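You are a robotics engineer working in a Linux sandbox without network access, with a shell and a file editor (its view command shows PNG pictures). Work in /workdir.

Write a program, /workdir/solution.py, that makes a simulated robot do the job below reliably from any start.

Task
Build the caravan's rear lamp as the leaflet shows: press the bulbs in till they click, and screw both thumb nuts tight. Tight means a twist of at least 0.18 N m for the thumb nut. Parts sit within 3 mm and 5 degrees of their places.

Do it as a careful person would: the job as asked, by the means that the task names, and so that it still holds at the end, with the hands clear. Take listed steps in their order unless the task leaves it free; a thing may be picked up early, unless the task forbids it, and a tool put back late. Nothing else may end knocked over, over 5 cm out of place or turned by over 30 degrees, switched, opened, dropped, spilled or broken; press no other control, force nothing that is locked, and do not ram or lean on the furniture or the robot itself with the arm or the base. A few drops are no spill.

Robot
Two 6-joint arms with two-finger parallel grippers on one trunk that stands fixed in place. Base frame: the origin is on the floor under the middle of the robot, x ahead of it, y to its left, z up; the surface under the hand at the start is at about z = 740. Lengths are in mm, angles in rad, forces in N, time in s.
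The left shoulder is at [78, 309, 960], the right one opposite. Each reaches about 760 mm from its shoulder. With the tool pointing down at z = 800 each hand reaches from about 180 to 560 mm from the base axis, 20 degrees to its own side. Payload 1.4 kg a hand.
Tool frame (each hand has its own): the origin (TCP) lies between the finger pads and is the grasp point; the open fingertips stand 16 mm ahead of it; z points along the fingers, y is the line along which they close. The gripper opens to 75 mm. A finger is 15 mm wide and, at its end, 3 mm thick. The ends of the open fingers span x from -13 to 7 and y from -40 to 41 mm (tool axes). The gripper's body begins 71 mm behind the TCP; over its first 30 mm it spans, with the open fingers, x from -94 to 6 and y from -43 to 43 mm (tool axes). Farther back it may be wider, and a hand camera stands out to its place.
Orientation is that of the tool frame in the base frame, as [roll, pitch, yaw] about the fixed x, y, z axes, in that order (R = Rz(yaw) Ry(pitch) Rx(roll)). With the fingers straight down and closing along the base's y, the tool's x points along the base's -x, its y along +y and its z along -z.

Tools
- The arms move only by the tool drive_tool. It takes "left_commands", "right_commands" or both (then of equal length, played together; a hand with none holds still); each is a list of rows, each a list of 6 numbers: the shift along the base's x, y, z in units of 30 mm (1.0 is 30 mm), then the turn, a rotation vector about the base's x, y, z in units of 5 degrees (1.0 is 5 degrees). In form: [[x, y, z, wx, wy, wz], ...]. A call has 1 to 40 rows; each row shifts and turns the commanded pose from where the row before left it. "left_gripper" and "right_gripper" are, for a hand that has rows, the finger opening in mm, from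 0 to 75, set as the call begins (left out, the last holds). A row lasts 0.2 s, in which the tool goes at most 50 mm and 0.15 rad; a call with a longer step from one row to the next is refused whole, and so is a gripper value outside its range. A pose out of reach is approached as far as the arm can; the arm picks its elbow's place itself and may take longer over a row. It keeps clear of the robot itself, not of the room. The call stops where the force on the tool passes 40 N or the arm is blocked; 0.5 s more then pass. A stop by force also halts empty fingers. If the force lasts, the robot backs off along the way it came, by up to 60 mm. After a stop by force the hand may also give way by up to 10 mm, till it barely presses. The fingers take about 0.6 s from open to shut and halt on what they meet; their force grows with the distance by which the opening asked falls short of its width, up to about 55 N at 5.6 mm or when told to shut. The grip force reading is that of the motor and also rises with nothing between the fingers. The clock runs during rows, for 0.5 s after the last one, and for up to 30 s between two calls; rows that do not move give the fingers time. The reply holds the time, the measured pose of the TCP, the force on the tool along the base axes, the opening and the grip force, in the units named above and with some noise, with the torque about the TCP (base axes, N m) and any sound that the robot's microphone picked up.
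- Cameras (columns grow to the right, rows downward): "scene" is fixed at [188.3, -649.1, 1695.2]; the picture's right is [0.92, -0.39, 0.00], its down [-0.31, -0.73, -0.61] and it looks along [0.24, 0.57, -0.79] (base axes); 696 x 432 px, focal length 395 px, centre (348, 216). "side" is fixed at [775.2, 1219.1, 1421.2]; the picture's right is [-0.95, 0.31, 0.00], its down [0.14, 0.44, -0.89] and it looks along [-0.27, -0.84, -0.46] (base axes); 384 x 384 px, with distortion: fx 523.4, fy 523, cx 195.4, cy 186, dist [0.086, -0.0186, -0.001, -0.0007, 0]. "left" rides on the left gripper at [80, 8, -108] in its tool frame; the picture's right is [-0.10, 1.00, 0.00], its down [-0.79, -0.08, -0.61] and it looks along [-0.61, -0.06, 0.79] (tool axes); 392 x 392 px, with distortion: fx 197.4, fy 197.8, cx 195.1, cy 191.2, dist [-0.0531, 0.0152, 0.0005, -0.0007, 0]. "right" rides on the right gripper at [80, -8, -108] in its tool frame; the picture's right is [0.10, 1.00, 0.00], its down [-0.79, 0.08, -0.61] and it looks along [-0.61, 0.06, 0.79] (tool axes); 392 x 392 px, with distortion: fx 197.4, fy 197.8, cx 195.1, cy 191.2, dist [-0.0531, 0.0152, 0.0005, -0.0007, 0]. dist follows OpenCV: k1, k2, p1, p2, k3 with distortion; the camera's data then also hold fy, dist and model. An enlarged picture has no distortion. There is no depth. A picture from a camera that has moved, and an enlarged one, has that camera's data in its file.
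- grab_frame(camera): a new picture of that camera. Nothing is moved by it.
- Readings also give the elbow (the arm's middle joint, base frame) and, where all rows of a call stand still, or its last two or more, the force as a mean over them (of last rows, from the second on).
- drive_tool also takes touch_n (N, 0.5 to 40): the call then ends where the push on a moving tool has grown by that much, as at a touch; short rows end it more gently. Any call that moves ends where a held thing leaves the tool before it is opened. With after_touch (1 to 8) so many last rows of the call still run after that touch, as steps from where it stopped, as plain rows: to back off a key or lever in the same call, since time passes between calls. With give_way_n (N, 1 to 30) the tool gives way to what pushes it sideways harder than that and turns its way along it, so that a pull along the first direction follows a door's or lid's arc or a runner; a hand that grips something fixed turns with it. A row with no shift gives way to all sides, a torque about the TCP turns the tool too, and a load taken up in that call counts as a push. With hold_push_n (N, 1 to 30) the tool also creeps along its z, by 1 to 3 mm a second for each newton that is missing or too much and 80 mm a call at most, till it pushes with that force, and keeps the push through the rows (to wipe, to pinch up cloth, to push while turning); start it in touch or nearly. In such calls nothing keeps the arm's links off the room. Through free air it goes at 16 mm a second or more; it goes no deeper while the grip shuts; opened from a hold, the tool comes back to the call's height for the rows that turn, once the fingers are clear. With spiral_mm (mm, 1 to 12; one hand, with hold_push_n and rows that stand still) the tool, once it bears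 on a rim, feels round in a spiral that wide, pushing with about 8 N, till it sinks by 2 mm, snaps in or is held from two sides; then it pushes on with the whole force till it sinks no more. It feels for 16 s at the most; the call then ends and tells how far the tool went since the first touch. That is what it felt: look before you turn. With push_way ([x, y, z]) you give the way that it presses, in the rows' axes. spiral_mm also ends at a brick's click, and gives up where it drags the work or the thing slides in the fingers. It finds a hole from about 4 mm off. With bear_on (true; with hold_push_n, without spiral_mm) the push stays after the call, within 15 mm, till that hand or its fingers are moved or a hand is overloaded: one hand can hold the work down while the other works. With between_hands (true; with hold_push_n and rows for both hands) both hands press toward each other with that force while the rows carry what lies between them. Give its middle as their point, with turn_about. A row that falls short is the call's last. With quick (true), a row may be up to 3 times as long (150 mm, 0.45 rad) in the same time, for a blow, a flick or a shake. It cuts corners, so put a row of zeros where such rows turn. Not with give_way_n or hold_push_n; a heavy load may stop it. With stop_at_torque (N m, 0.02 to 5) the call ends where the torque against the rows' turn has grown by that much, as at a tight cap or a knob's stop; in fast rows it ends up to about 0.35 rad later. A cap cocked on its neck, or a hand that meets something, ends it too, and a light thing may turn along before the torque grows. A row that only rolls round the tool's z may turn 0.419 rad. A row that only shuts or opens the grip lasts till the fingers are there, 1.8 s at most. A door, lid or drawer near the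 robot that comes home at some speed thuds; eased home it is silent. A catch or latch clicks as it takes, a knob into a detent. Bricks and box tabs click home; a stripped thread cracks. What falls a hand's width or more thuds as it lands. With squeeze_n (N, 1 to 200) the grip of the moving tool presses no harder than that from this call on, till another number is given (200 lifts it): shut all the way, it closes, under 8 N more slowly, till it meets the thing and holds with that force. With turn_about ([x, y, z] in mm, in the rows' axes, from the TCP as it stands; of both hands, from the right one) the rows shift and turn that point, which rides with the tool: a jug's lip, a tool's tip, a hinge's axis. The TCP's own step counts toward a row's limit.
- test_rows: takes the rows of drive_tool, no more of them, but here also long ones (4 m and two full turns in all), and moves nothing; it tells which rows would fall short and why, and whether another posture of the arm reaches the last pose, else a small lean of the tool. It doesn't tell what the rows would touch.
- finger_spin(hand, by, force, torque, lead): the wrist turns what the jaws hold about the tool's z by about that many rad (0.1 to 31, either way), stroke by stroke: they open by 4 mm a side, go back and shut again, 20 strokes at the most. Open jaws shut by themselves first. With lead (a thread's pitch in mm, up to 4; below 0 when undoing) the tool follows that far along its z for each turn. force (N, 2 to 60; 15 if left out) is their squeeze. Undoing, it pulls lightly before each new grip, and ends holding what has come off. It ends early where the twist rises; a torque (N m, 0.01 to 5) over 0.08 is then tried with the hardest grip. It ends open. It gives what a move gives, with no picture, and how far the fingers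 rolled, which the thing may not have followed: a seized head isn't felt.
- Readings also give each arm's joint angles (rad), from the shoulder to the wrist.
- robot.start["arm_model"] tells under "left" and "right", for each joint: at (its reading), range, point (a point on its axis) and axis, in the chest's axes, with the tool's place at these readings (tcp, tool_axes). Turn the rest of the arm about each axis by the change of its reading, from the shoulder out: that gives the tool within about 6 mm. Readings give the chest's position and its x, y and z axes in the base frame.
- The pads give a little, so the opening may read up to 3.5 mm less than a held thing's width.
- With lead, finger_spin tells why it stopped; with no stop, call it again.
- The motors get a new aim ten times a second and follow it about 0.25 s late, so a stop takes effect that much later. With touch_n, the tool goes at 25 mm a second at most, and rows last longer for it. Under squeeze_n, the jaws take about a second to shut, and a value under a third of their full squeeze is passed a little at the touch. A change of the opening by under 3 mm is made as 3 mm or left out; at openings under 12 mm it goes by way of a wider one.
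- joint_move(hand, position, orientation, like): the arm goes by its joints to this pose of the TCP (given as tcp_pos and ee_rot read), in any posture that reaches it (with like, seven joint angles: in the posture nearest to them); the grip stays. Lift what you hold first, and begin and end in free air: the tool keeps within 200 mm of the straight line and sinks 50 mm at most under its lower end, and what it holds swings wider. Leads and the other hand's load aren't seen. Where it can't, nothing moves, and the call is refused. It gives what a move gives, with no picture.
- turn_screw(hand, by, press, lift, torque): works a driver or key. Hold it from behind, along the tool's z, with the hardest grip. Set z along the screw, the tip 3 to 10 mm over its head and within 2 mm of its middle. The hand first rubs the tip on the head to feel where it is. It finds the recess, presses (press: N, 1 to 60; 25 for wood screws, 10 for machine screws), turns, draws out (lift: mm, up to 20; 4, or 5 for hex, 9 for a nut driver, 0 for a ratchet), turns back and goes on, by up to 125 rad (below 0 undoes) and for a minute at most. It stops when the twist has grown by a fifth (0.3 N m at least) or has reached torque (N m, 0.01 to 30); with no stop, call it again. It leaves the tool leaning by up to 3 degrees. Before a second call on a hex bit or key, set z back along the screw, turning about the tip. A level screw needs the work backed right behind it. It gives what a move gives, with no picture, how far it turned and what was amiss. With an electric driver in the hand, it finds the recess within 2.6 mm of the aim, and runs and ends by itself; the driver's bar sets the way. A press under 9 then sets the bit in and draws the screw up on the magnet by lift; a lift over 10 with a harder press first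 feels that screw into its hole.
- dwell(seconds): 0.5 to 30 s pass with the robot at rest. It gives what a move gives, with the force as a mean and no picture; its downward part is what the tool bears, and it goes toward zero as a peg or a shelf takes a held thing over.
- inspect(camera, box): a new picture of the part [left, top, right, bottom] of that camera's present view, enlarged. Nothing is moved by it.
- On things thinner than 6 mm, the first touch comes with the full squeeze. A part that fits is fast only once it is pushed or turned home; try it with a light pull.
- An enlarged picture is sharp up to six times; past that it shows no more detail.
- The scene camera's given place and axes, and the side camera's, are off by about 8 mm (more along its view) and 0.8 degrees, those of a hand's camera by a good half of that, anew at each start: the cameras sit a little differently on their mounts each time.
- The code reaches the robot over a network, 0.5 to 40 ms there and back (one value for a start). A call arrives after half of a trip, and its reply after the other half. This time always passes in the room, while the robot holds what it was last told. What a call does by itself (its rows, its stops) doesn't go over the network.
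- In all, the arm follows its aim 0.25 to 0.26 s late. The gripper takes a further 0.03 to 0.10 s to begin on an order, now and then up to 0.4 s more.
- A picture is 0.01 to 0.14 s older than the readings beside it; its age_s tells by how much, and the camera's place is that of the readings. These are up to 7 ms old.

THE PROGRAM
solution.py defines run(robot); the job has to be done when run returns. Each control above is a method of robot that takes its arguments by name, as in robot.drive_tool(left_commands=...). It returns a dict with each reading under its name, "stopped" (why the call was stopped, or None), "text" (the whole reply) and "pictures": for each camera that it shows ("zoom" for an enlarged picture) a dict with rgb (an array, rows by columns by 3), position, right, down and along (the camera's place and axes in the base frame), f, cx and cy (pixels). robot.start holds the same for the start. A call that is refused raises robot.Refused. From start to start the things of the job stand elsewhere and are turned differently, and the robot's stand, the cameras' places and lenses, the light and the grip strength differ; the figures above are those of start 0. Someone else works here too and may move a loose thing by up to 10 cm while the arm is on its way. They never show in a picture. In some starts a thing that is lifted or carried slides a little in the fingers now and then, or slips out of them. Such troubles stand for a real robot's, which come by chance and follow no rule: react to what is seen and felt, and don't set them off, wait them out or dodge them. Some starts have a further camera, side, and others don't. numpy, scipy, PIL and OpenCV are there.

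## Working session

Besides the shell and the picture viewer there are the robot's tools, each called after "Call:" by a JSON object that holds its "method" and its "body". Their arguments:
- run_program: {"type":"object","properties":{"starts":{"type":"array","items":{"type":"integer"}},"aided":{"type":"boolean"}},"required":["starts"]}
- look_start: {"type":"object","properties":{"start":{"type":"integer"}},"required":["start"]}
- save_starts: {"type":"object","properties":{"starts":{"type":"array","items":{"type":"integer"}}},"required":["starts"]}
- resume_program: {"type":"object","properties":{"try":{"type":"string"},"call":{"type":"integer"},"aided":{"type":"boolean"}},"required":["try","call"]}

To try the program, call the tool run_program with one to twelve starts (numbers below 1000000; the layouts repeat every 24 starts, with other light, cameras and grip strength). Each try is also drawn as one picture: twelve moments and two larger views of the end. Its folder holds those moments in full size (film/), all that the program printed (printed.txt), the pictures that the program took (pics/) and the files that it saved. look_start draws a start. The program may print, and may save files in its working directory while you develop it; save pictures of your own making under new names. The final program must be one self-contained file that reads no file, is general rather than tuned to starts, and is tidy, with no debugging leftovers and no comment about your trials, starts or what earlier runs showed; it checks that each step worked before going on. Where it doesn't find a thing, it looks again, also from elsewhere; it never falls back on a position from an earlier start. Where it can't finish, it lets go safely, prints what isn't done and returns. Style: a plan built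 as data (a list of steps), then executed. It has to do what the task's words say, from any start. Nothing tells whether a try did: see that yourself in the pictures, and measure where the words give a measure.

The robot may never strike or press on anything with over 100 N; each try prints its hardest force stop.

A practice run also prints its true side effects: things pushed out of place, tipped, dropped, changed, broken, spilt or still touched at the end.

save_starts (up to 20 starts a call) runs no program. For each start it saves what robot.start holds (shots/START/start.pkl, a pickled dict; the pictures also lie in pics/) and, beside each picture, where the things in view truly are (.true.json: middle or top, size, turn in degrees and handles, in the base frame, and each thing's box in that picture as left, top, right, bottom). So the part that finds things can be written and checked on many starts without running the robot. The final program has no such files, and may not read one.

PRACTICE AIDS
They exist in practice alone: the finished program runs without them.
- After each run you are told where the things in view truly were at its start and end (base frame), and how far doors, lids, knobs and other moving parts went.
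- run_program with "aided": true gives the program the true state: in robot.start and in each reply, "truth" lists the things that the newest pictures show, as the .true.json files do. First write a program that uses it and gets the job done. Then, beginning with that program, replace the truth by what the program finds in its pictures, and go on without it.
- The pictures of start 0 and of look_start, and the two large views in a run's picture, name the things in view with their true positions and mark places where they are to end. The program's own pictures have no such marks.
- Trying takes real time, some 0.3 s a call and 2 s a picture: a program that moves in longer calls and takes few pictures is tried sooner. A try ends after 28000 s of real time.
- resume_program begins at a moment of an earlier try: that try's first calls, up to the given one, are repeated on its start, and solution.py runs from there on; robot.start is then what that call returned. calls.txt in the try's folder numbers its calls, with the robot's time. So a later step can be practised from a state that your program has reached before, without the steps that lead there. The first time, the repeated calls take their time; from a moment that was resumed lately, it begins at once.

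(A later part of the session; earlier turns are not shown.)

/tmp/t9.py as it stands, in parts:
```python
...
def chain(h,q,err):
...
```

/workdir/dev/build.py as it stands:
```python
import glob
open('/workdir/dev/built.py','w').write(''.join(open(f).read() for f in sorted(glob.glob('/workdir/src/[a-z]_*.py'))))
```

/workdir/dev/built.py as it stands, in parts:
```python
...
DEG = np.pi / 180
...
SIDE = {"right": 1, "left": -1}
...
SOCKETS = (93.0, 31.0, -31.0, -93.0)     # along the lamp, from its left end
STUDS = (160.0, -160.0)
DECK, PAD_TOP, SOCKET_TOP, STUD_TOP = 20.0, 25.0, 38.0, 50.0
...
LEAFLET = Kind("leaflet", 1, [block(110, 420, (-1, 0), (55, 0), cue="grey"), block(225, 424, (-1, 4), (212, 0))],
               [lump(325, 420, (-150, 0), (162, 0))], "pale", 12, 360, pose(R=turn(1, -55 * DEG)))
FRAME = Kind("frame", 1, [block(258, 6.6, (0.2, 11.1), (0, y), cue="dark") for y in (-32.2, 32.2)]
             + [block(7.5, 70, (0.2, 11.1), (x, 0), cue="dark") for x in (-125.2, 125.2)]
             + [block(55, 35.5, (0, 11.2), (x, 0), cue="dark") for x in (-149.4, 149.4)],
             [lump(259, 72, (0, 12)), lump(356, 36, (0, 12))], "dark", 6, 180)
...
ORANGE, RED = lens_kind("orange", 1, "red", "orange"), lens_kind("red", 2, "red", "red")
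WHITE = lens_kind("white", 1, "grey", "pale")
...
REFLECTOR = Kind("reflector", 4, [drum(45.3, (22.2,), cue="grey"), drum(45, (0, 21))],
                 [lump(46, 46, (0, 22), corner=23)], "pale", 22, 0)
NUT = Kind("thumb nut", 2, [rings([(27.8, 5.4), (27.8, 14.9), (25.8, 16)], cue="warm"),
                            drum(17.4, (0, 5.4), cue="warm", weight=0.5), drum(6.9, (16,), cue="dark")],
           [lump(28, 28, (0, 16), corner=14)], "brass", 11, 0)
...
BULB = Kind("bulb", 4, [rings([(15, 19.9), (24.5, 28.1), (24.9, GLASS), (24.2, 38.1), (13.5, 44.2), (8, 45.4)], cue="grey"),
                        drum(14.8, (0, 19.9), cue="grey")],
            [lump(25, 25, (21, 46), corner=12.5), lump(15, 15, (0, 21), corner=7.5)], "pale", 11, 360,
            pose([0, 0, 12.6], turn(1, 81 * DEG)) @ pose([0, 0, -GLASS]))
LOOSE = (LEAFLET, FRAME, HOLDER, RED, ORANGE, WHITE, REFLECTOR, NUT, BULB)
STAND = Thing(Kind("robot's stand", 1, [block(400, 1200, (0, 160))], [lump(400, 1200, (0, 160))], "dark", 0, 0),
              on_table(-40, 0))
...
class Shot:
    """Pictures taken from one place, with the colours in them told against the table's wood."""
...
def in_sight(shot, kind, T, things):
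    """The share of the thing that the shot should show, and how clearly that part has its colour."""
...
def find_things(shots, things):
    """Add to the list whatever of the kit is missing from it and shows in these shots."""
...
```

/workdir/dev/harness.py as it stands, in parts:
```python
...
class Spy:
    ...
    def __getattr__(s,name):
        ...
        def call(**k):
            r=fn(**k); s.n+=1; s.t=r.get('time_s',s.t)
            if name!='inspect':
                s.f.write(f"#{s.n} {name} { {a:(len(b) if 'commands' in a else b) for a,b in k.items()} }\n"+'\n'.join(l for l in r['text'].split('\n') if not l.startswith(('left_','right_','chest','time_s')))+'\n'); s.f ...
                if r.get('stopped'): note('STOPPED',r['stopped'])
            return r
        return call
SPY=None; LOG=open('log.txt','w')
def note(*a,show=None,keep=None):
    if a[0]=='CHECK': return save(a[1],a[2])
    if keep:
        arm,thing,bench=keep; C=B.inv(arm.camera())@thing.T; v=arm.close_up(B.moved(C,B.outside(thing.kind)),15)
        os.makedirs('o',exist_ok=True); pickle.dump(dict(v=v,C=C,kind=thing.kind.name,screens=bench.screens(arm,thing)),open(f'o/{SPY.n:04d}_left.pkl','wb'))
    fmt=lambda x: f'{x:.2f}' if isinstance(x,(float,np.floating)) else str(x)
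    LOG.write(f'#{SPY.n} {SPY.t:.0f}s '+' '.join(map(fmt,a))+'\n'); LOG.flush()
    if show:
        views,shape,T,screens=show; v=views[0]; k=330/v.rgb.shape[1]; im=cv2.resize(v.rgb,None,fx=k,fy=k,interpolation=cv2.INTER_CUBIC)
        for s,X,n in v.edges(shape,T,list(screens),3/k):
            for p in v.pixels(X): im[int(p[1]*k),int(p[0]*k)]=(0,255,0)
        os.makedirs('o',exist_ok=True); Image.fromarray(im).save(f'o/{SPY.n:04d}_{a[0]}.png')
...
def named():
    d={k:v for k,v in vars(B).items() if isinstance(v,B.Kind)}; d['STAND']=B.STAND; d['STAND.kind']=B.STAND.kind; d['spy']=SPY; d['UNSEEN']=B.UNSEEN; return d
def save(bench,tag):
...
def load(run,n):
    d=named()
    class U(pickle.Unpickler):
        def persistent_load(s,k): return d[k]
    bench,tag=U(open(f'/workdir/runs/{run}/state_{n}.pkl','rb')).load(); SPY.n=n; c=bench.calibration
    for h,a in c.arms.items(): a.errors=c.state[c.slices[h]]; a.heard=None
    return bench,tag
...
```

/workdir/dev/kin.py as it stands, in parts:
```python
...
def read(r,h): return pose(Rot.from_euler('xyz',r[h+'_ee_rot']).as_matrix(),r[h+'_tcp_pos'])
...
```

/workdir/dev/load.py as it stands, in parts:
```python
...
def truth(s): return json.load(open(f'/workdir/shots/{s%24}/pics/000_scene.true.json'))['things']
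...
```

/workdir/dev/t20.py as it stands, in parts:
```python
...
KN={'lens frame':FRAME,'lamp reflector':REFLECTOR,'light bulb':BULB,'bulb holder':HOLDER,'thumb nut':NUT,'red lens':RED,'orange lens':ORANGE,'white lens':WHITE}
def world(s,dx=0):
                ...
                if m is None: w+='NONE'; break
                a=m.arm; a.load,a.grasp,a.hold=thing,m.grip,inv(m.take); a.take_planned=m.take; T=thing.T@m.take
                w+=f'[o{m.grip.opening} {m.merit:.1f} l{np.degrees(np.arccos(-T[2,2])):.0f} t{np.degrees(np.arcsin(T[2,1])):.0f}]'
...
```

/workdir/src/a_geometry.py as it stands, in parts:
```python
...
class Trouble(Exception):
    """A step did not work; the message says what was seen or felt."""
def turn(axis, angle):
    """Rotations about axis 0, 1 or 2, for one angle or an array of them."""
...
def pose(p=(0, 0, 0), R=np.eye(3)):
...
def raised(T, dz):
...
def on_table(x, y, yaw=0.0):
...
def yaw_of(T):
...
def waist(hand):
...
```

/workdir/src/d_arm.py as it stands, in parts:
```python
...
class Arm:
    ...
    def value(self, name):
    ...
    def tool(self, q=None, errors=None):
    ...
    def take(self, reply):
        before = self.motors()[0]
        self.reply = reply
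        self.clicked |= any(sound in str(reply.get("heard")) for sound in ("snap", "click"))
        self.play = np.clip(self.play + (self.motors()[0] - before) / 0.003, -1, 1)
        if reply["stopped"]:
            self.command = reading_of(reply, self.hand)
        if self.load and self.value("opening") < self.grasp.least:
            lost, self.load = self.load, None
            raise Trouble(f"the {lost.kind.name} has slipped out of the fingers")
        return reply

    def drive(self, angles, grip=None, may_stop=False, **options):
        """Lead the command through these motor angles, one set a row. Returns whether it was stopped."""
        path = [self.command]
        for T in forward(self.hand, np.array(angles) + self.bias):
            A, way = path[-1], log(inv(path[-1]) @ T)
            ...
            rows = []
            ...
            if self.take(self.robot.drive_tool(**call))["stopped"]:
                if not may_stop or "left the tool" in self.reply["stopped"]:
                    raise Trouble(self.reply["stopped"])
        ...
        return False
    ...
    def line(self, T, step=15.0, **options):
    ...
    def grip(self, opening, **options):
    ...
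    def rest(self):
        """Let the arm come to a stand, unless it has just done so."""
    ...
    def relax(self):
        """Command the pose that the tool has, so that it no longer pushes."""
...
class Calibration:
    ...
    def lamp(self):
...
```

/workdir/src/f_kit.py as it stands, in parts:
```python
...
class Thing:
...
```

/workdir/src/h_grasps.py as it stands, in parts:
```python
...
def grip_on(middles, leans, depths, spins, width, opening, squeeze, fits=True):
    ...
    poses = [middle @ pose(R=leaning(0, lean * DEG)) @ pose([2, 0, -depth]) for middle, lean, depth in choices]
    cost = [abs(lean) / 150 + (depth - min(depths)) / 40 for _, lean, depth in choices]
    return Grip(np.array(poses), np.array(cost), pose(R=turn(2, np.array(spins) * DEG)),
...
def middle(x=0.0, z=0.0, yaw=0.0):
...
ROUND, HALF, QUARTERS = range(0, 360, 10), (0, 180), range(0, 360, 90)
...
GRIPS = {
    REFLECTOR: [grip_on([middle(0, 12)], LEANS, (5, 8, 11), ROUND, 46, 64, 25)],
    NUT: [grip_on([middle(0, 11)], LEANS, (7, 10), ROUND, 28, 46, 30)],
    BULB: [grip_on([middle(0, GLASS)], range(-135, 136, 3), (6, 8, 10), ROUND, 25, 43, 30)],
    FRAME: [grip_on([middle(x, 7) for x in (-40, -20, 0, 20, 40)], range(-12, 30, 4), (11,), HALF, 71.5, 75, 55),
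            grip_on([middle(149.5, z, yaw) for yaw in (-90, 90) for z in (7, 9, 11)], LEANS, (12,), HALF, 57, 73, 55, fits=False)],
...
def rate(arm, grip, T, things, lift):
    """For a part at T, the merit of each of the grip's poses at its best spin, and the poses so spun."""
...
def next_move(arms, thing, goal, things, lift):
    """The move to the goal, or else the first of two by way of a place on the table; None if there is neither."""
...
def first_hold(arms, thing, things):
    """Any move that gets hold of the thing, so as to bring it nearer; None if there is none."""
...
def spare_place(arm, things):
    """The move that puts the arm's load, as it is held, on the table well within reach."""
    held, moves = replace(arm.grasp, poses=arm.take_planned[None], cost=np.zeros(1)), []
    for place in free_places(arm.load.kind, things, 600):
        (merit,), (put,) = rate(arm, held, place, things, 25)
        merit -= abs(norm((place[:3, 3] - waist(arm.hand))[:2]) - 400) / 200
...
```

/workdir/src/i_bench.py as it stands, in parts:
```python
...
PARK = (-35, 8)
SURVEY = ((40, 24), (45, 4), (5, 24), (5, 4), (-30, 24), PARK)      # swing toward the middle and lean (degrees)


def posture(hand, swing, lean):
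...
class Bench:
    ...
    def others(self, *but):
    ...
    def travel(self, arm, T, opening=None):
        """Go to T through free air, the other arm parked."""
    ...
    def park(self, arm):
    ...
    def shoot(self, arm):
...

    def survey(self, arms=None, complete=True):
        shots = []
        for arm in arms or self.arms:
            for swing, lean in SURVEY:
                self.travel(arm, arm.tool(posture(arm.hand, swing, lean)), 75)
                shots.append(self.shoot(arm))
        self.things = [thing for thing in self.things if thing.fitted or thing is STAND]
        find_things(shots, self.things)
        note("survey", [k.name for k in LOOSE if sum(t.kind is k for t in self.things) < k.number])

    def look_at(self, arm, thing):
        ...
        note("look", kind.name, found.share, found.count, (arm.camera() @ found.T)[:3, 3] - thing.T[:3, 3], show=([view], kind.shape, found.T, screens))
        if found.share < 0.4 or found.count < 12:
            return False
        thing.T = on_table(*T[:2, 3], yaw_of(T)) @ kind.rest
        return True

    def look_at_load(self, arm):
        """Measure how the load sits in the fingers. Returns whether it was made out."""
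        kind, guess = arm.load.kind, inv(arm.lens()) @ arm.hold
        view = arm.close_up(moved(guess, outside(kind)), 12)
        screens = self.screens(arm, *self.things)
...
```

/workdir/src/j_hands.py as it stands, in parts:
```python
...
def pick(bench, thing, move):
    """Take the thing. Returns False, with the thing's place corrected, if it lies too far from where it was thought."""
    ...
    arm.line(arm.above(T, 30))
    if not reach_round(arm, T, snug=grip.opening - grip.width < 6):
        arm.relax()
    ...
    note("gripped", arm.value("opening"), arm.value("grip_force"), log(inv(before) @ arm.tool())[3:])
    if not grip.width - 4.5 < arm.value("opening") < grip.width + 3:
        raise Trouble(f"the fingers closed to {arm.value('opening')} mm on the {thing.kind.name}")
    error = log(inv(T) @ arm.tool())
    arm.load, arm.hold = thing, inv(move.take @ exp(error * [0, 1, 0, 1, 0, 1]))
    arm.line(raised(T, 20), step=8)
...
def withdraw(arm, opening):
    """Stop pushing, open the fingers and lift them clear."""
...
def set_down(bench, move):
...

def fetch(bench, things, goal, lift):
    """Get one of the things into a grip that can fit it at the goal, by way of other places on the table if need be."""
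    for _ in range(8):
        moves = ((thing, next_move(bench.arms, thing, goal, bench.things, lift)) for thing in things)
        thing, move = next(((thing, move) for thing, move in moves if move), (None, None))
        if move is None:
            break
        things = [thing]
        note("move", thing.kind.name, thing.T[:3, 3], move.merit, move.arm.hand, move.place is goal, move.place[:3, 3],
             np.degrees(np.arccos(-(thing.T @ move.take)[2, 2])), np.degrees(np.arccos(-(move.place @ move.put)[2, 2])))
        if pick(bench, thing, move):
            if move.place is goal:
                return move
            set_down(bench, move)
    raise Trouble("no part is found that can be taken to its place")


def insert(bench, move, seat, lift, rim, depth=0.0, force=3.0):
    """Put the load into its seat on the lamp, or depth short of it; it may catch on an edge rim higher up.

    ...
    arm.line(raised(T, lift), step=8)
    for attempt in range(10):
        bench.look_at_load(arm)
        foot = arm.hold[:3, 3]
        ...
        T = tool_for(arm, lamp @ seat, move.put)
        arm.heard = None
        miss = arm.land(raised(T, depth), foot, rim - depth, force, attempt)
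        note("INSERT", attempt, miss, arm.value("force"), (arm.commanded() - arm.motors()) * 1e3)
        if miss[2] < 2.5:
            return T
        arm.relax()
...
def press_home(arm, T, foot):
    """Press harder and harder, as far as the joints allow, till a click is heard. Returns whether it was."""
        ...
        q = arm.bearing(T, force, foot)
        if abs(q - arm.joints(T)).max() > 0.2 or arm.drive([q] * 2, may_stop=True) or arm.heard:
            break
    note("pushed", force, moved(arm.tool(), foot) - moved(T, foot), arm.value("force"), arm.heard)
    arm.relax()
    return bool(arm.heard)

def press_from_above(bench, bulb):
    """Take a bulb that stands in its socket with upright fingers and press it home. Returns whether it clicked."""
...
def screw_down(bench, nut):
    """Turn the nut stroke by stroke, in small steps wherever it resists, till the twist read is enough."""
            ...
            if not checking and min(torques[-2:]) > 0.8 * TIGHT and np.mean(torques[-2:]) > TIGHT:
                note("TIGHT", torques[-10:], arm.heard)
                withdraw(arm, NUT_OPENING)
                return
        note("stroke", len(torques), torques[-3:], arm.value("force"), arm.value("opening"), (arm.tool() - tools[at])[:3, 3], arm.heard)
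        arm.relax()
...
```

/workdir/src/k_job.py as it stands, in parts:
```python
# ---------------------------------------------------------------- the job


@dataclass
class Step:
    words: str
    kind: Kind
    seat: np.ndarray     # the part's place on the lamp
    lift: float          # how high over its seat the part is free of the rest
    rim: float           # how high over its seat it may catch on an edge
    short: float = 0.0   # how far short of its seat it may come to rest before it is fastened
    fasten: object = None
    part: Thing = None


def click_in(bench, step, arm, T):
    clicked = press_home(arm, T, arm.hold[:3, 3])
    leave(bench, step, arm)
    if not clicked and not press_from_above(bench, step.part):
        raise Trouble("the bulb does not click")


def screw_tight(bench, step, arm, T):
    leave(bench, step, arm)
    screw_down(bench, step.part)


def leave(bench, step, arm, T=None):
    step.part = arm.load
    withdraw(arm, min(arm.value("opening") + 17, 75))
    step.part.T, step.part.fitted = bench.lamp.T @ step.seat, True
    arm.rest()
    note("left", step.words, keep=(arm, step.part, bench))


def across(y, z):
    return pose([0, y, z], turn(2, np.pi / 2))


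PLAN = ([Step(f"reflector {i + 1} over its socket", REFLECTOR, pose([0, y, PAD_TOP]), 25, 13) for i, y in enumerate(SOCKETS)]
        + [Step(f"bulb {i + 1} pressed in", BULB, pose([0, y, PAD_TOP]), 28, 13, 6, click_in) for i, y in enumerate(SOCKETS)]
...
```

```bash
cd /workdir; python - <<'E'
def sub(f,a,b,n=1):
    s=open(f).read(); assert s.count(a)>=1,(f,a); open(f,'w').write(s.replace(a,b,n))
f='src/h_grasps.py'
sub(f,"for x in (-40, -20, 0, 20, 40)], range(-12, 30, 4), (11,), HALF","for x in range(-80, 81, 20)], range(-20, 21, 4), (11, 12.5, 14), HALF")
sub(f,"cost = [abs(lean) / 150 + (depth - min(depths)) / 40 for _, lean, depth in choices]","cost = [abs(lean) / 150 + (depth - min(depths)) / 40 + fits * abs(middle[0, 3]) / 300 for middle, lean, depth in choices]")
E
python dev/build.py; cat > /tmp/t1.py <<'E'
import sys; sys.argv=['x']
exec(open('/workdir/dev/t20.py').read().split("if __name__")[0])
cal,th=world(0); arms=list(cal.arms.values())[:1]
def best(kind,yaw):
    for r in range(750,600,-5):
        t=Thing(kind,on_table(60+r,-300,yaw*DEG)@(pose([10,0,0]) if kind is BULB else pose())@kind.rest); m=first_hold(arms,t,[t])
        if m: T=t.T@m.take; return f'{yaw}:{r}[o{m.grip.opening} l{np.degrees(np.arccos(-T[2,2])):.0f} t{np.degrees(np.arcsin(T[2,1])):.0f}]'
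print([best(BULB,y) for y in range(-180,180,20)])
print([best(RED,y) for y in (0,15,30,45)],best(NUT,0),best(REFLECTOR,0))
for k in KN:
    print(k,sorted([round(min(norm(np.array(t['centre'][:2])-waist(h)[:2]) for h in SIDE)) for s in range(12) for t in truth(s) if t['name']==k])[-8:])
E
python /tmp/t1.py;  python dev/t20.py 20 0 9
```

```text
['-180:720[o38 l52 t-0]', '-160:720[o38 l52 t-0]', '-140:715[o38 l52 t-0]', '-120:705[o38 l52 t-8]', '-100:710[o60 l52 t-0]', '-80:710[o60 l52 t-0]', '-60:705[o60 l52 t-0]', '-40:700[o38 l52 t-0]', '-20:700[o38 l52 t-0]', '0:700[o38 l52 t0]', '20:700[o38 l52 t0]', '40:700[o38 l52 t0]', '60:705[o60 l52 t0]', '80:710[o60 l52 t0]', '100:710[o60 l52 t0]', '120:705[o60 l52 t0]', '140:715[o38 l52 t0]', '160:720[o38 l52 t0]']
['0:750[o75 l66 t0]', '15:750[o75 l66 t-8]', '30:750[o75 l66 t-8]', '45:735[o75 l66 t-8]'] 0:710[o40 l52 t0] 0:715[o58 l54 t-8]
lens frame [613, 625, 625, 627, 631, 646, 659, 663]
lamp reflector [614, 629, 632, 658, 672, 672, 679, 690]
light bulb [636, 637, 647, 650, 659, 668, 694, 729]
bulb holder [483, 491, 491, 504, 504, 504, 504, 504]
thumb nut [521, 549, 601, 609, 627, 639, 649, 692]
red lens [508, 526, 527, 600, 607, 609, 630, 656]
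orange lens [319, 340, 350, 380, 391, 411, 436, 656]
white lens [370, 400, 439, 480, 508, 623, 637, 667]
0|fr r2.2 r1.9(20)|13
9|bu!601[o60 2.0 l30 t-0] r2.0 l1.3(69)|bu!735NONE|fr l2.5 l1.9(20)|10
```

```bash
cd /workdir; python - <<'E'
def sub(f,a,b,n=1):
    s=open(f).read(); assert s.count(a)>=1,(f,a); open(f,'w').write(s.replace(a,b,n))
f='src/h_grasps.py'
sub(f,"poses=arm.take_planned[None]","poses=inv(arm.hold)[None]")
sub(f,"rate(arm, held, place, things, 25)","rate(arm, held, raised(place, 4), things, 25)")
f='src/d_arm.py'
sub(f,'''        if self.load and self.value("opening") < self.grasp.least:''','''        if self.load and (self.value("opening") < self.grasp.least or "left the tool" in str(reply["stopped"])):''')
sub(f,'''                if not may_stop or "left the tool" in self.reply["stopped"]:''','''                if not may_stop:''')
f='src/j_hands.py'
sub(f,"snug=grip.opening - grip.width < 6","snug=grip.fits and grip.opening - grip.most < 3")
sub(f,'''    if not grip.width - 4.5 < arm.value("opening") < grip.width + 3:''','''    if not grip.least < arm.value("opening") < grip.most:''')
sub(f,"arm.load, arm.hold = thing, inv(","arm.load, arm.grasp, arm.hold = thing, grip, inv(")
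s=open(f).read(); i=s.index('def fetch'); j=s.index('def insert')
s=s[:i]+'''def fetch(bench, things, goal, lift):
    """Get one of the things into a grip that can fit it at the goal, by way of other places on the table if need be."""
    for _ in range(8):
        plans = itertools.chain(((thing, next_move(bench.arms, thing, goal, bench.things, lift)) for thing in things),
                                ((thing, first_hold(bench.arms, thing, bench.things)) for thing in things))
        thing, move = next((plan for plan in plans if plan[1]), (None, None))
        if move is None:
            break
        things = [thing]
        note("move", thing.kind.name, thing.T[:3, 3], move.merit, move.arm.hand, move.place is goal, move.grip.opening,
             np.degrees(np.arccos(-(thing.T @ move.take)[2, 2])), move.place is not None and np.degrees(np.arccos(-(move.place @ move.put)[2, 2])))
        if pick(bench, thing, move):
            if move.place is goal:
                return move
            set_down(bench, spare_place(move.arm, bench.others()) if move.place is None else move)
    raise Trouble("no part is found that can be taken to its place")


'''+s[j:]
open(f,'w').write(s)
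sub(f,"for attempt in range(10):\n        bench.look_at_load","for attempt in range(5):\n        bench.look_at_load")
sub(f,"        arm.heard = None\n        miss","        arm.clicked = False\n        miss")
sub(f,"        if miss[2] < 2.5:\n            return T","        if miss[2] < 2.5 and norm(miss[:2]) < 5:\n            return T")
sub(f,"may_stop=True) or arm.heard:","may_stop=True) or arm.clicked:")
sub(f,'arm.value("force"), arm.heard)\n    arm.relax()\n    return bool(arm.heard)','arm.value("force"), arm.reply.get("heard"))\n    arm.relax()\n    return arm.clicked')
sub(f,"        arm.heard = None\n        clicked","        arm.clicked = False\n        clicked")
sub(f,'torques[-10:], arm.heard)','torques[-10:])')
sub(f,'[:3, 3], arm.heard)','[:3, 3], arm.reply.get("heard"))')
open('src/k_job.py','w').write('''# ---------------------------------------------------------------- the job


@dataclass
class Step:
    words: str
    action: object
    kind: Kind
    seat: np.ndarray     # the part's place on the lamp
    lift: float = 0.0    # how high over its seat the part is free of the rest
    rim: float = 0.0     # how high over its seat it may catch on an edge
    short: float = 0.0   # how far short of its seat it may come to rest before it is fastened


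def put_on(bench, step):
    loose = [thing for thing in bench.things if thing.kind is step.kind and not thing.fitted]
    move = fetch(bench, sorted(loose, key=lambda thing: -thing.T[1, 3]), bench.lamp.T @ step.seat, step.lift)
    arm, part = move.arm, move.arm.load
    T = insert(bench, move, step.seat, step.lift, step.rim, step.short)
    if step.kind is BULB:
        part.fast = press_home(arm, T, arm.hold[:3, 3])
    withdraw(arm, min(arm.value("opening") + 17, 75))
    part.T, part.fitted = bench.lamp.T @ step.seat, True
    arm.rest()
    note("left", step.words, keep=(arm, part, bench))


def part_of(bench, step):
    fitted = [thing for thing in bench.things if thing.kind is step.kind and thing.fitted]
    return min(fitted, key=lambda thing: norm(thing.T - bench.lamp.T @ step.seat))


def click_in(bench, step):
    bulb = part_of(bench, step)
    if not bulb.fast and not press_from_above(bench, bulb):
        raise Trouble("the bulb does not click")


def tighten(bench, step):
    screw_down(bench, part_of(bench, step))


def across(y, z):
    return pose([0, y, z], turn(2, np.pi / 2))


PLAN = [
    *(Step(f"reflector {i} over its socket", put_on, REFLECTOR, pose([0, y, PAD_TOP]), lift=25, rim=13)
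      for i, y in enumerate(SOCKETS, 1)),
    *(step for i, y in enumerate(SOCKETS, 1) for step in (
        Step(f"bulb {i} in its socket", put_on, BULB, pose([0, y, PAD_TOP]), lift=28, rim=13, short=6),
        Step(f"bulb {i} clicked home", click_in, BULB, pose([0, y, PAD_TOP])))),
    *(Step(f"{kind.name} over bulb {i}", put_on, kind, across(y, DECK), lift=66, rim=27)
      for i, (y, kind) in enumerate(zip(SOCKETS, (ORANGE, RED, WHITE, RED)), 1)),
    Step("frame over the lenses", put_on, FRAME, across(0, 24), lift=64, rim=54),
    *(step for i, y in enumerate(STUDS, 1) for step in (
        Step(f"thumb nut {i} on its stud", put_on, NUT, pose([0, y, 36]), lift=26, rim=14, short=6),
        Step(f"thumb nut {i} tight", tighten, NUT, pose([0, y, 36])))),
]


def clear_hands(bench):
    """Put down whatever is held and park the arm."""
    arm = bench.out
    if arm is None:
        return
    if arm.load:
        arm.relax()
        arm.line(raised(arm.tool(), 20), step=6)
        set_down(bench, spare_place(arm, bench.others()))
    else:
        withdraw(arm, arm.value("opening") + 15 * (arm.value("opening") > 4))
    bench.park(arm)


def work(bench, steps):
    for step in steps:
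        for tried in range(5):
            try:
                if tried:
                    clear_hands(bench)
                    bench.survey()
                    note("CHECK", bench, PLAN.index(step))
                step.action(bench, step)
                break
            except (Trouble, bench.robot.Refused) as trouble:
                note("TROUBLE", step.words, trouble)
        else:
            raise Trouble(step.words)
        note("CHECK", bench, PLAN.index(step) + 1)
    bench.park(bench.out)


''')
f='src/i_bench.py'
sub(f,'''    def survey(self, arms=None, complete=True):
        shots = []
        for arm in arms or self.arms:
            for swing, lean in SURVEY:
                self.travel(arm, arm.tool(posture(arm.hand, swing, lean)), 75)
                shots.append(self.shoot(arm))
        self.things = [thing for thing in self.things if thing.fitted or thing is STAND]
        find_things(shots, self.things)
        note("survey", [k.name for k in LOOSE if sum(t.kind is k for t in self.things) < k.number])
''','''    def survey(self):
        """Find all loose things anew; while some are missing, look from other places too."""
        shots, kept = [], [thing for thing in self.things if thing.fitted or thing.kind in (STAND.kind, LEAFLET)]
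        for postures in (SURVEY, FURTHER):
            for arm, (swing, lean) in itertools.product(self.arms, postures):
                self.travel(arm, arm.tool(posture(arm.hand, swing, lean)), 75)
                shots.append(self.shoot(arm))
            self.things = list(kept)
            find_things(shots, self.things)
            note("survey", [k.name for k in LOOSE if sum(t.kind is k for t in self.things) < k.number], shots=shots)
            if all(sum(thing.kind is kind for thing in self.things) == kind.number for kind in LOOSE):
                break
''')
sub(f,'''(degrees)
''','''(degrees)
FURTHER = ((60, -12), (25, -12), (22, 14), (20, 40), (-12, 40), (-12, -12), (-55, -8), (-55, 20))
''')
sub(f,'''        if found.share < 0.4 or found.count < 12:
            return False
        thing.T = on_table(*T[:2, 3], yaw_of(T)) @ kind.rest
''','''        T = on_table(*T[:2, 3], yaw_of(T)) @ kind.rest
        colour = in_sight(Shot(arm, [view]), kind, T, self.others(thing))[1]
        note("colour", colour)
        if found.share < 0.4 or found.count < 12 or colour < 0:
            return False
        thing.T = T
''')
f='dev/harness.py'
sub(f,"def note(*a,show=None,keep=None):","def note(*a,show=None,keep=None,shots=None):\n    if shots and a[1]:\n        for s in shots:\n            for v in s.views: v.cues={}\n        pickle.dump(shots,open(f'shots_{SPY.n}.pkl','wb'))")
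sub(f,"a.heard=None","a.clicked=False; a.grasp=getattr(a,'grasp',None)")
sub(f,"d['spy']=SPY;","d['spy']=SPY; d.update({f'{k.name}{i}':g for k,gs in B.GRIPS.items() for i,g in enumerate(gs)});")
sub(f,"if r.get('stopped'): note('STOPPED',r['stopped'])","if r.get('stopped'): note('STOPPED',r['stopped'])\n                if r.get('heard'): note('HEARD',r['heard'])")
E
sed -i 's/; a.take_planned=m.take//' dev/t20.py; python dev/mk.py; python dev/t20.py 0 1 11;  sed -i 's/TROUBLE|STOPPED/TROUBLE|STOPPED|HEARD [^s]/' tools/lg
```

```text
1|bu!652[o60 2.0 l46 t0] r2.0 l1.5 r1.3(63)|fr l2.0 l2.2(0)|15
11|bu!716[o38 1.6 l50 t8] r1.8 l2.0 l1.3(63)|fr l2.5 r2.1(8)|16
```

Call:
{"method": "run_program", "body": {"starts": [1,2,3,4]}}

```text
start 1: the program ran to its end; ended at 2182 s after 1311 calls; force stops 0; side effects: none; picture: runs/027_start1/film.png
truly, at the start (base frame, mm): lamp reflector middle [673.0, 331.0, 751.0], turned 49.0 degrees; orange lens middle [394.0, 60.0, 769.0], turned -69.0 degrees; lamp reflector middle [441.0, 567.0, 751.0], turned 98.0 degrees; red lens middle [649.0, 448.0, 769.0], turned 105.0 degrees; lamp reflector middle [683.0, -3.0, 751.0], turned -8.0 degrees; white lens middle [518.0, 444.0, 769.0], turned 7.0 degrees; lamp reflector middle [291.0, 30.0, 751.0], turned -52.0 degrees; red lens middle [301.0, -263.0, 769.0], turned -1.0 degrees; lens frame middle [587.0, 100.0, 746.0], turned 90.0 degrees; light bulb middle [717.0, -248.0, 751.0], turned 77.0 degrees; light bulb middle [454.0, -221.0, 751.0], turned -117.0 degrees; light bulb middle [528.0, -126.0, 751.0], turned -64.0 degrees; light bulb middle [410.0, -145.0, 751.0], turned -89.0 degrees; thumb nut middle [361.0, 232.0, 748.0], turned -62.0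 degrees; thumb nut middle [388.0, 462.0, 748.0], turned -12.0 degrees; bulb holder middle [540.0, -305.0, 748.0], turned -90.0 degrees
truly, at the end (base frame, mm): lamp reflector middle [494.0, 131.0, 776.0], turned -53.0 degrees; orange lens middle [495.0, 193.0, 789.0], turned -90.0 degrees; lamp reflector middle [494.0, 193.0, 776.0], turned -95.0 degrees; red lens middle [495.0, 7.0, 789.0], turned 90.0 degrees; lamp reflector middle [494.0, 6.0, 776.0], turned 0.0 degrees; white lens middle [495.0, 69.0, 789.0], turned -90.0 degrees; lamp reflector middle [495.0, 69.0, 776.0], turned -175.0 degrees; red lens middle [495.0, 131.0, 789.0], turned 0.0 degrees; lens frame middle [495.0, 99.0, 770.0], turned 90.0 degrees; light bulb middle [495.0, 7.0, 788.0], turned -162.0 degrees; light bulb middle [495.0, 69.0, 788.0], turned -162.0 degrees; light bulb middle [495.0, 193.0, 788.0], turned 151.0 degrees; light bulb middle [495.0, 131.0, 788.0], turned 154.0 degrees; thumb nut middle [495.0, -60.0, 784.0], turned -21.0 degrees; thumb nut middle [495.0, 260.0, 784.0], turned 58.0 degrees; bulb holder middle [540.0, -305.0, 748.0], turned -90.0 degrees

start 2: the program ran to its end; ended at 1308 s after 939 calls; force stops 0; side effects: none; picture: runs/027_start2/film.png
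truly, at the start (base frame, mm): lamp reflector middle [335.0, 557.0, 751.0], turned -45.0 degrees; orange lens middle [713.0, -235.0, 769.0], turned 173.0 degrees; lamp reflector middle [599.0, 497.0, 751.0], turned 156.0 degrees; red lens middle [473.0, 419.0, 769.0], turned -88.0 degrees; lamp reflector middle [650.0, -83.0, 751.0], turned 157.0 degrees; white lens middle [309.0, 354.0, 769.0], turned 154.0 degrees; lamp reflector middle [337.0, -303.0, 751.0], turned -170.0 degrees; red lens middle [341.0, 71.0, 769.0], turned -135.0 degrees; lens frame middle [659.0, 256.0, 746.0], turned -95.0 degrees; light bulb middle [557.0, -383.0, 751.0], turned 170.0 degrees; light bulb middle [559.0, -72.0, 751.0], turned -69.0 degrees; light bulb middle [634.0, 1.0, 751.0], turned -25.0 degrees; light bulb middle [457.0, -77.0, 751.0], turned -165.0 degrees; thumb nut middle [403.0, 526.0, 748.0], turned -140.0 degrees; thumb nut middle [502.0, 520.0, 748.0], turned 65.0 degrees; bulb holder middle [540.0, -255.0, 748.0], turned -90.0 degrees
truly, at the end (base frame, mm): lamp reflector middle [495.0, 243.0, 776.0], turned 45.0 degrees; orange lens middle [713.0, -235.0, 769.0], turned 173.0 degrees; lamp reflector middle [495.0, 181.0, 776.0], turned 54.0 degrees; red lens middle [473.0, 419.0, 769.0], turned -88.0 degrees; lamp reflector middle [494.0, 119.0, 776.0], turned 6.0 degrees; white lens middle [309.0, 354.0, 769.0], turned 154.0 degrees; red lens middle [341.0, 71.0, 769.0], turned -135.0 degrees; lens frame middle [659.0, 256.0, 746.0], turned -95.0 degrees; light bulb middle [495.0, 57.0, 788.0], turned -143.0 degrees; light bulb middle [495.0, 119.0, 788.0], turned -111.0 degrees; light bulb middle [495.0, 243.0, 788.0], turned -161.0 degrees; light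 bulb middle [495.0, 181.0, 788.0], turned -180.0 degrees; thumb nut middle [403.0, 526.0, 748.0], turned -140.0 degrees; thumb nut middle [502.0, 520.0, 748.0], turned 65.0 degrees; bulb holder middle [540.0, -255.0, 748.0], turned -90.0 degrees; rear lamp leaflet middle [841.0, 169.0, 873.0], turned -90.0 degrees
GAVE UP orange lens over bulb 1

start 3: the program ran to its end; ended at 1255 s after 875 calls; force stops 4, the hardest at 40 N; side effects: lmp frame is still touched; picture: runs/027_start3/film.png
truly, at the start (base frame, mm): lamp reflector middle [538.0, 312.0, 751.0], turned 69.0 degrees; orange lens middle [451.0, -300.0, 769.0], turned 107.0 degrees; lamp reflector middle [262.0, 260.0, 751.0], turned 43.0 degrees; red lens middle [715.0, 260.0, 769.0], turned -4.0 degrees; lamp reflector middle [616.0, -261.0, 751.0], turned 29.0 degrees; white lens middle [491.0, 217.0, 769.0], turned -99.0 degrees; lamp reflector middle [596.0, -372.0, 751.0], turned 83.0 degrees; red lens middle [352.0, -455.0, 769.0], turned 53.0 degrees; lens frame middle [621.0, -20.0, 746.0], turned 83.0 degrees; light bulb middle [347.0, -97.0, 751.0], turned 146.0 degrees; light bulb middle [337.0, -282.0, 751.0], turned 107.0 degrees; light bulb middle [681.0, -440.0, 751.0], turned 10.0 degrees; light bulb middle [545.0, -304.0, 751.0], turned -87.0 degrees; thumb nut middle [748.0, 370.0, 748.0], turned 125.0 degrees; thumb nut middle [572.0, 374.0, 748.0], turned -13.0 degrees; bulb holder middle [540.0, -455.0, 748.0], turned -90.0 degrees
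truly, at the end (base frame, mm): lamp reflector middle [494.0, 42.0, 776.0], turned -30.0 degrees; orange lens middle [495.0, 43.0, 789.0], turned -90.0 degrees; lamp reflector middle [495.0, -18.0, 776.0], turned -125.0 degrees; red lens middle [495.0, -19.0, 789.0], turned -90.0 degrees; lamp reflector middle [495.0, -80.0, 776.0], turned 108.0 degrees; white lens middle [495.0, -81.0, 789.0], turned -90.0 degrees; lamp reflector middle [494.0, -143.0, 776.0], turned 65.0 degrees; red lens middle [495.0, -143.0, 789.0], turned 90.0 degrees; lens frame middle [471.0, -30.0, 825.0], turned -90.0 degrees; light bulb middle [495.0, 43.0, 788.0], turned 179.0 degrees; light bulb middle [495.0, -19.0, 788.0], turned -179.0 degrees; light bulb middle [495.0, -143.0, 788.0], turned 179.0 degrees; light bulb middle [495.0, -81.0, 788.0], turned 164.0 degrees; thumb nut middle [748.0, 370.0, 748.0], turned 125.0 degrees; thumb nut middle [572.0, 374.0, 748.0], turned -13.0 degrees; rear lamp leaflet middle [803.0, -72.0, 873.0], turned -93.0 degrees
GAVE UP frame over the lenses

start 4: the program ran to its end; ended at 1881 s after 1130 calls; force stops 0; side effects: none; picture: runs/027_start4/film.png
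truly, at the start (base frame, mm): lamp reflector middle [699.0, 459.0, 751.0], turned 95.0 degrees; orange lens middle [494.0, -341.0, 769.0], turned 179.0 degrees; lamp reflector middle [409.0, 476.0, 751.0], turned -35.0 degrees; red lens middle [366.0, 151.0, 769.0], turned -26.0 degrees; lamp reflector middle [334.0, -92.0, 751.0], turned 67.0 degrees; white lens middle [566.0, 257.0, 769.0], turned -157.0 degrees; lamp reflector middle [340.0, -435.0, 751.0], turned 7.0 degrees; red lens middle [688.0, -345.0, 769.0], turned -5.0 degrees; lens frame middle [601.0, -23.0, 746.0], turned 92.0 degrees; light bulb middle [630.0, -523.0, 751.0], turned -168.0 degrees; light bulb middle [472.0, -526.0, 751.0], turned 25.0 degrees; light bulb middle [696.0, -436.0, 751.0], turned -32.0 degrees; light bulb middle [405.0, -452.0, 751.0], turned 170.0 degrees; thumb nut middle [654.0, 210.0, 748.0], turned -148.0 degrees; thumb nut middle [451.0, 314.0, 748.0], turned 57.0 degrees; bulb holder middle [540.0, -455.0, 748.0], turned -90.0 degrees
truly, at the end (base frame, mm): lamp reflector middle [495.0, -19.0, 776.0], turned 100.0 degrees; orange lens middle [495.0, 43.0, 789.0], turned -90.0 degrees; lamp reflector middle [494.0, 43.0, 776.0], turned -136.0 degrees; red lens middle [495.0, -18.0, 789.0], turned -90.0 degrees; lamp reflector middle [495.0, -80.0, 776.0], turned 158.0 degrees; white lens middle [495.0, -81.0, 789.0], turned -90.0 degrees; lamp reflector middle [494.0, -143.0, 776.0], turned 99.0 degrees; red lens middle [495.0, -142.0, 789.0], turned 90.0 degrees; lens frame middle [495.0, -50.0, 770.0], turned 90.0 degrees; light bulb middle [495.0, -143.0, 788.0], turned 151.0 degrees; light bulb middle [495.0, -81.0, 788.0], turned -170.0 degrees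; light bulb middle [495.0, 43.0, 788.0], turned -148.0 degrees; thumb nut middle [495.0, -210.0, 784.0], turned -104.0 degrees; thumb nut middle [495.0, 110.0, 784.0], turned -52.0 degrees; bulb holder middle [540.0, -455.0, 748.0], turned -90.0 degrees
```

```bash
cd /workdir; for s in 1 2 3 4; do echo == $s; tools/lg 027_start$s 'TROUBLE|STOPPED|HEARD [^s]|INSERT [1-9]|TIGHT|survey' 150; grep pushed runs/027_start$s/log.txt | awk '{printf "%s ",$4}'; echo; done
```

```text
== 1
#163 208s survey []
#231 330s INSERT 1 [-0.4 -0.3 12.2] [0.2, 1.1, 8.5] [ -3.   55.9  16.3 -25.4 -34.8   1. ]
#248 352s INSERT 2 [ 1.1  1.8 -0.7] [-4.5, 0.5, 4.6] [  0.3  24.5   9.  -12.6 -10.    2.2]
#293 423s INSERT 1 [-0.6  1.8 -0.4] [1.9, 0.4, 5.4] [-3.5 33.  10.1 -4.7 -3.7 -6.8]
#337 491s INSERT 1 [ 3.1  6.2 11.3] [-0.1, -2.2, 7.4] [ -2.9  48.   19.7  24.2  38.4 -10.6]
#350 509s INSERT 2 [ 1.7  1.6 12.1] [-4.7, -2.6, 6.4] [ 8.  51.1 12.  -2.9 52.2 -7.7]
#362 524s INSERT 3 [ 3.4  5.5 11.8] [-4.7, -1.9, 7.2] [-3.1 48.  21.7 17.  37.  -4. ]
#374 540s INSERT 4 [-1.1  2.2 13.9] [-1.3, -1.4, 8.2] [  2.4  57.5  17.2  -6.9  47.2 -12.6]
#376 542s TROUBLE reflector 4 over its socket the reflector does not go into its seat
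#436 605s survey []
#474 673s INSERT 1 [ 3.7  2.6 12.8] [-0.3, 0.0, 2.7] [ 0.3 34.8 12.7  1.4 -1.9 -5.7]
#488 693s INSERT 2 [ 2.3  2.3 10.7] [0.1, 0.9, 7.7] [ -0.2  44.2  35.2 -18.    5.3  -7.9]
#500 709s INSERT 3 [ 2.5  0.6 11. ] [1.5, 0.1, 6.6] [  4.1  49.8  22.7 -11.1   5.8  -0.3]
#510 720s INSERT 4 [ 1.3  2.1 11.1] [2.5, 2.8, 8.4] [ -0.2  47.3  31.3 -18.1  14.3  -0.1]
#512 721s TROUBLE reflector 4 over its socket the reflector does not go into its seat
#572 788s survey []
#769 1112s STOPPED stopped in row 2 (right hand): the arm was blocked; the commanded pose is now the measured one
#1186 1884s STOPPED stopped in row 25 (left hand): the torque grew by the amount asked; the commanded pose is now the measured one
#1191 1889s STOPPED stopped in row 6 (left hand): the torque grew by the amount asked; the commanded pose is now the measured one
#1201 1904s STOPPED stopped in row 3 (left hand): the torque grew by the amount asked; the commanded pose is now the measured one
#1204 1906s TIGHT [-0.18, 0.26, 0.36, 0.23, 0.17, 0.13, -0.12, 0.3, 0.4, 0.54]
#1300 2166s STOPPED stopped in row 4 (right hand): the torque grew by the amount asked; the commanded pose is now the measured one
#1303 2170s STOPPED stopped in row 5 (right hand): the torque grew by the amount asked; the commanded pose is now the measured one
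#1306 2172s TIGHT [0.03, 0.05, 0.13, -0.1, 0.14, 0.14, -0.16, 0.32, 0.44, 0.45]
18 21 18 24 15 21 21 15 
== 2
#161 207s survey []
#261 367s INSERT 1 [-1.1 -1.  10.7] [-3.0, -4.6, 8.0] [ -1.4  55.3  10.7 -15.6   3.7  -3.9]
#271 378s INSERT 2 [-0.5  1.5 12.7] [0.0, -1.3, 8.9] [ -0.3  53.7  31.4 -12.1  17.1  -2.2]
#283 392s INSERT 3 [ 2.2  5.6 11.8] [0.6, -0.3, 6.7] [-3.2 47.  33.3 12.7 14.5 -3. ]
#300 415s INSERT 4 [ 0.9 -1.1 11.3] [0.8, -1.1, 7.2] [  4.2  53.4  12.9 -10.5  21.6   2.1]
#302 416s TROUBLE reflector 3 over its socket the reflector does not go into its seat
#362 481s survey []
#475 674s INSERT 1 [-0.6  0.8 -4.1] [-1.5, -2.0, 1.6] [-1.  28.7  9.1 43.2 -1.1  4.7]
#478 677s STOPPED stopped in row 2 (right hand): the arm was blocked; the commanded pose is now the measured one
#527 750s STOPPED stopped in row 2 (right hand): the arm was blocked; the commanded pose is now the measured one
#612 896s INSERT 1 [-1.2 -1.8 -4.4] [1.6, 1.8, 0.7] [ 1.2 28.7 16.6 29.2 -5.4  8.7]
#615 899s STOPPED stopped in row 2 (right hand): the arm was blocked; the commanded pose is now the measured one
#673 986s INSERT 1 [ 0.1 -0.9 -2.4] [1.9, 1.1, 2.5] [ -3.9  24.   11.1  49.5 -22.6   2.5]
#676 990s STOPPED stopped in row 2 (right hand): the arm was blocked; the commanded pose is now the measured one
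#707 1042s TROUBLE orange lens over bulb 1 the orange lens is not where it was
#761 1094s survey []
#765 1108s TROUBLE orange lens over bulb 1 the orange lens is not where it was
#819 1160s survey []
#823 1176s TROUBLE orange lens over bulb 1 the orange lens is not where it was
#877 1228s survey []
#881 1242s TROUBLE orange lens over bulb 1 the orange lens is not where it was
#935 1294s survey []
#939 1308s TROUBLE orange lens over bulb 1 the orange lens is not where it was
12 21 15 21 12 18 12 21 
== 3
#162 195s survey ['bulb']
#228 270s survey []
#259 334s INSERT 1 [ 0.4 -1.6 12.2] [3.5, -3.2, 9.3] [  0.   49.5  29.4 -32.1   4.9   2. ]
#269 345s INSERT 2 [-0.8  0.7 -0.4] [0.9, -0.3, 4.6] [  1.5  25.4  22.9 -15.8  16.8   3.8]
#396 542s STOPPED stopped in row 2 (right hand): the arm was blocked; the commanded pose is now the measured one
#538 757s STOPPED stopped in row 2 (left hand): the arm was blocked; the commanded pose is now the measured one
#797 1162s TROUBLE frame over the lenses no part is found that can be taken to its place
#851 1212s survey []
#869 1248s STOPPED stopped in row 1 (left hand): the force on the tool passed its limit at 40 N (the readings are from after the stop); the commanded 
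#869 1248s TROUBLE frame over the lenses stopped in row 1 (left hand): the force on the tool passed its limit at 40 N (the readings are from after the
#871 1250s STOPPED stopped in row 4 (left hand): the force on the tool passed its limit at 40 N (the readings are from after the stop); the commanded 
#871 1250s TROUBLE frame over the lenses stopped in row 4 (left hand): the force on the tool passed its limit at 40 N (the readings are from after the
#873 1253s STOPPED stopped in row 4 (left hand): the force on the tool passed its limit at 40 N (the readings are from after the stop); the commanded 
#873 1253s TROUBLE frame over the lenses stopped in row 4 (left hand): the force on the tool passed its limit at 40 N (the readings are from after the
#875 1255s STOPPED stopped in row 4 (left hand): the force on the tool passed its limit at 40 N (the readings are from after the stop); the commanded 
#875 1255s TROUBLE frame over the lenses stopped in row 4 (left hand): the force on the tool passed its limit at 40 N (the readings are from after the
18 18 18 21 21 
== 4
#164 215s survey []
#235 339s INSERT 1 [ 4.2 -4.2 12.9] [4.3, -0.4, 6.6] [ -1.8  19.4  40.1  -7.  -40.9   8.1]
#246 352s INSERT 2 [ 2.4 -3.5 11.9] [-3.2, 2.4, 6.4] [  0.8  49.5  13.2  -3.1 -29.4   8. ]
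#256 362s INSERT 3 [ 3.5 -3.9 11.8] [3.6, 1.0, 8.1] [ -1.7  45.   33.9  -2.7 -44.1   4.2]
#269 380s INSERT 4 [-1.  -0.9 11.6] [3.7, 0.7, 9.4] [ -5.3  46.6  33.9 -28.2 -44.1   3.7]
#271 382s TROUBLE reflector 2 over its socket the reflector does not go into its seat
#331 442s survey []
#451 631s INSERT 1 [-1.2 -0.1 -2.9] [-3.0, -2.7, 3.4] [  1.4  26.2   1.7  -4.5 -13.    6.2]
#487 684s STOPPED stopped in row 2 (right hand): the arm was blocked; the commanded pose is now the measured one
#560 806s STOPPED stopped in row 2 (left hand): the arm was blocked; the commanded pose is now the measured one
#1003 1590s STOPPED stopped in row 9 (left hand): the torque grew by the amount asked; the commanded pose is now the measured one
#1006 1593s STOPPED stopped in row 4 (left hand): the torque grew by the amount asked; the commanded pose is now the measured one
#1008 1595s TIGHT [0.08, 0.06, 0.06, 0.05, -0.09, 0.17, 0.14, -0.07, 0.44, 0.54]
#1121 1871s STOPPED stopped in row 21 (right hand): the torque grew by the amount asked; the commanded pose is now the measured one
#1125 1873s TIGHT [0.03, 0.06, 0.09, 0.07, 0.05, -0.19, 0.17, 0.35, 0.37, 0.46]
18 21 18 18 24 15 
```

```bash
cd /workdir; awk '$1>="#697" && $1<="#765" && length($1)==4' runs/027_start2/log.txt | grep -v -E "settle|travel|aim" | cut -c1-160 | head -20; echo; awk '$1>="#780" && $1<="#870" && length($1)==4' runs/027_start3/log.txt | grep -v -E "travel 1" | cut -c1-160 | head -50; ls runs/027_start2/o | tail -5; ls runs/027_start3/o | tail -4
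```

```text
#698 1026s HEARD snap
#698 1026s pushed 21 [-2.1  1.4 -4.1] [-0.9, -0.1, 18.2] snap
#703 1031s CHECKPOINT 12
#703 1031s move orange lens [ 719.4 -239.6  740. ] 2.19 right False 75 48.00 48.00
#707 1042s look orange lens 0.87 209 [-0.6 -0.4  0.2]
#707 1042s colour -0.43
#707 1042s TROUBLE orange lens over bulb 1 the orange lens is not where it was
#761 1094s survey []
#761 1094s CHECKPOINT 12
#761 1094s move orange lens [ 718.7 -240.5  740. ] 2.19 right False 75 48.00 48.00
#765 1108s look orange lens 0.86 211 [0.2 0.1 0.2]
#765 1108s colour -0.39
#765 1108s TROUBLE orange lens over bulb 1 the orange lens is not where it was

#780 1134s aim 1 [0.4 0.3] 6.64
#781 1136s aim 2 [0.8 0. ] 6.75
#782 1139s aim 3 [0.9 0.2] 6.68
#783 1141s aim 4 [0.2 0.3] 6.70
#784 1143s reached [ 1.1 -0.1  9.2]
#786 1146s move frame [394.7 332.7 740. ] 1.89 left True 75 20.00 20.00
#789 1149s look frame 0.97 208 [ 0.  -0.2  0.7]
#789 1149s colour 0.92
#792 1153s aim 0 [0.8 0.4] 5.89
#793 1155s aim 1 [0.5 0.1] 5.39
#794 1158s aim 2 [0.1 0.2] 5.65
#795 1160s reached [1.1 0.3 9.5]
#797 1162s TROUBLE frame over the lenses no part is found that can be taken to its place
#851 1212s survey []
#851 1212s CHECKPOINT 16
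#851 1212s move frame [392.6 331.5 740. ] 1.89 left True 75 20.00 20.00
#854 1220s look frame 0.96 195 [ 1.8 -0.7  0.1]
#854 1220s colour 0.86
#857 1224s aim 0 [1.7 0. ] 10.06
#858 1226s aim 1 [2.1 0.1] 10.38
#859 1229s aim 2 [2.5 0.6] 10.32
#860 1231s aim 3 [0.2 0.3] 10.66
#861 1233s reached [-0.2 -1.4  1.1]
#862 1235s gripped 71.20 52.90 [ 0. -0.  0.]
#865 1237s load frame 0.90 229 [-0.1 -0.2 -0.1] [ 0.7 -0.   0.8]
#865 1237s travel 3 28.00 25.00
#868 1247s load frame 0.81 229 [-0.1 -1.   0. ] [ 0.2  0.  -0.2]
#869 1248s STOPPED stopped in row 1 (left hand): the force on the tool passed its limit at 40 N (the readings are from after the stop); the commanded pose is no
#869 1248s TROUBLE frame over the lenses stopped in row 1 (left hand): the force on the tool passed its limit at 40 N (the readings are from after the stop); th
0707_look.png
0765_look.png
0823_look.png
0881_look.png
0939_look.png
0789_look.png
0854_look.png
0865_load.png
0868_load.png
```

```bash
cd /workdir; awk '$1>="#298" && $1<="#376" && length($1)==4' runs/027_start1/log.txt | grep -v -E "settle|travel|aim" | cut -c1-160; ls runs/027_start1/o | awk '$1>="0300" && $1<="0376"' | tr '\n' ' '
```

```text
#299 428s left reflector 3 over its socket
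#299 428s CHECKPOINT 3
#299 428s move reflector [680.7 -21.4 740. ] 1.62 right True 64 48.00 48.00
#303 441s look reflector 0.90 67 [-0.5 -3.8 -0.1]
#303 441s colour 0.96
#309 453s reached [0.4 0.4 0.2]
#310 455s gripped 44.50 21.40 [2.3 0.3 0.6]
#313 457s load reflector 0.58 54 [ 0.3 -0.3 -0.3] [ 0.8 -0.   0.6]
#316 462s load reflector 0.74 53 [0.  0.1 0. ] [-0.1 -0.1 -0.1]
#321 466s lamp right 0.61 549 [-0.8 -3.1 -0.7]
#324 473s INSERT 0 [ 3.6  2.9 11. ] [-0.1, -1.2, 6.6] [ 1.  48.3 12.7  4.6 32.4 -5.4]
#327 475s load reflector 0.90 52 [-0.   0.7  0.1] [-0.2 -0.1 -0.2]
#332 479s lamp right 0.72 540 [-0.9  0.3 -0.2]
#337 491s INSERT 1 [ 3.1  6.2 11.3] [-0.1, -2.2, 7.4] [ -2.9  48.   19.7  24.2  38.4 -10.6]
#340 493s load reflector 0.60 52 [ 0.3 -2.7 -0.4] [-1.  -0.  -0.8]
#345 497s lamp right 0.57 555 [ 0.  -2.4  1.1]
#350 509s INSERT 2 [ 1.7  1.6 12.1] [-4.7, -2.6, 6.4] [ 8.  51.1 12.  -2.9 52.2 -7.7]
#353 510s load reflector 0.48 53 [-0.4  2.1  0.4] [ 0.4 -0.   0.3]
#358 514s lamp right 0.73 535 [-0.8  0.8  0. ]
#362 524s INSERT 3 [ 3.4  5.5 11.8] [-4.7, -1.9, 7.2] [-3.1 48.  21.7 17.  37.  -4. ]
#365 526s load reflector 0.68 52 [-0.3  2.2  0.3] [-3.   0.  -2.8]
#370 530s lamp right 0.63 528 [-0.8 -3.7 -0.6]
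#374 540s INSERT 4 [-1.1  2.2 13.9] [-1.3, -1.4, 8.2] [  2.4  57.5  17.2  -6.9  47.2 -12.6]
#376 542s TROUBLE reflector 4 over its socket the reflector does not go into its seat
0303_look.png 0313_load.png 0316_load.png 0321_lamp.png 0327_load.png 0332_lamp.png 0340_load.png 0345_lamp.png 0353_load.png 0358_lamp.png 0365_load.png 0370_lamp.png 
```

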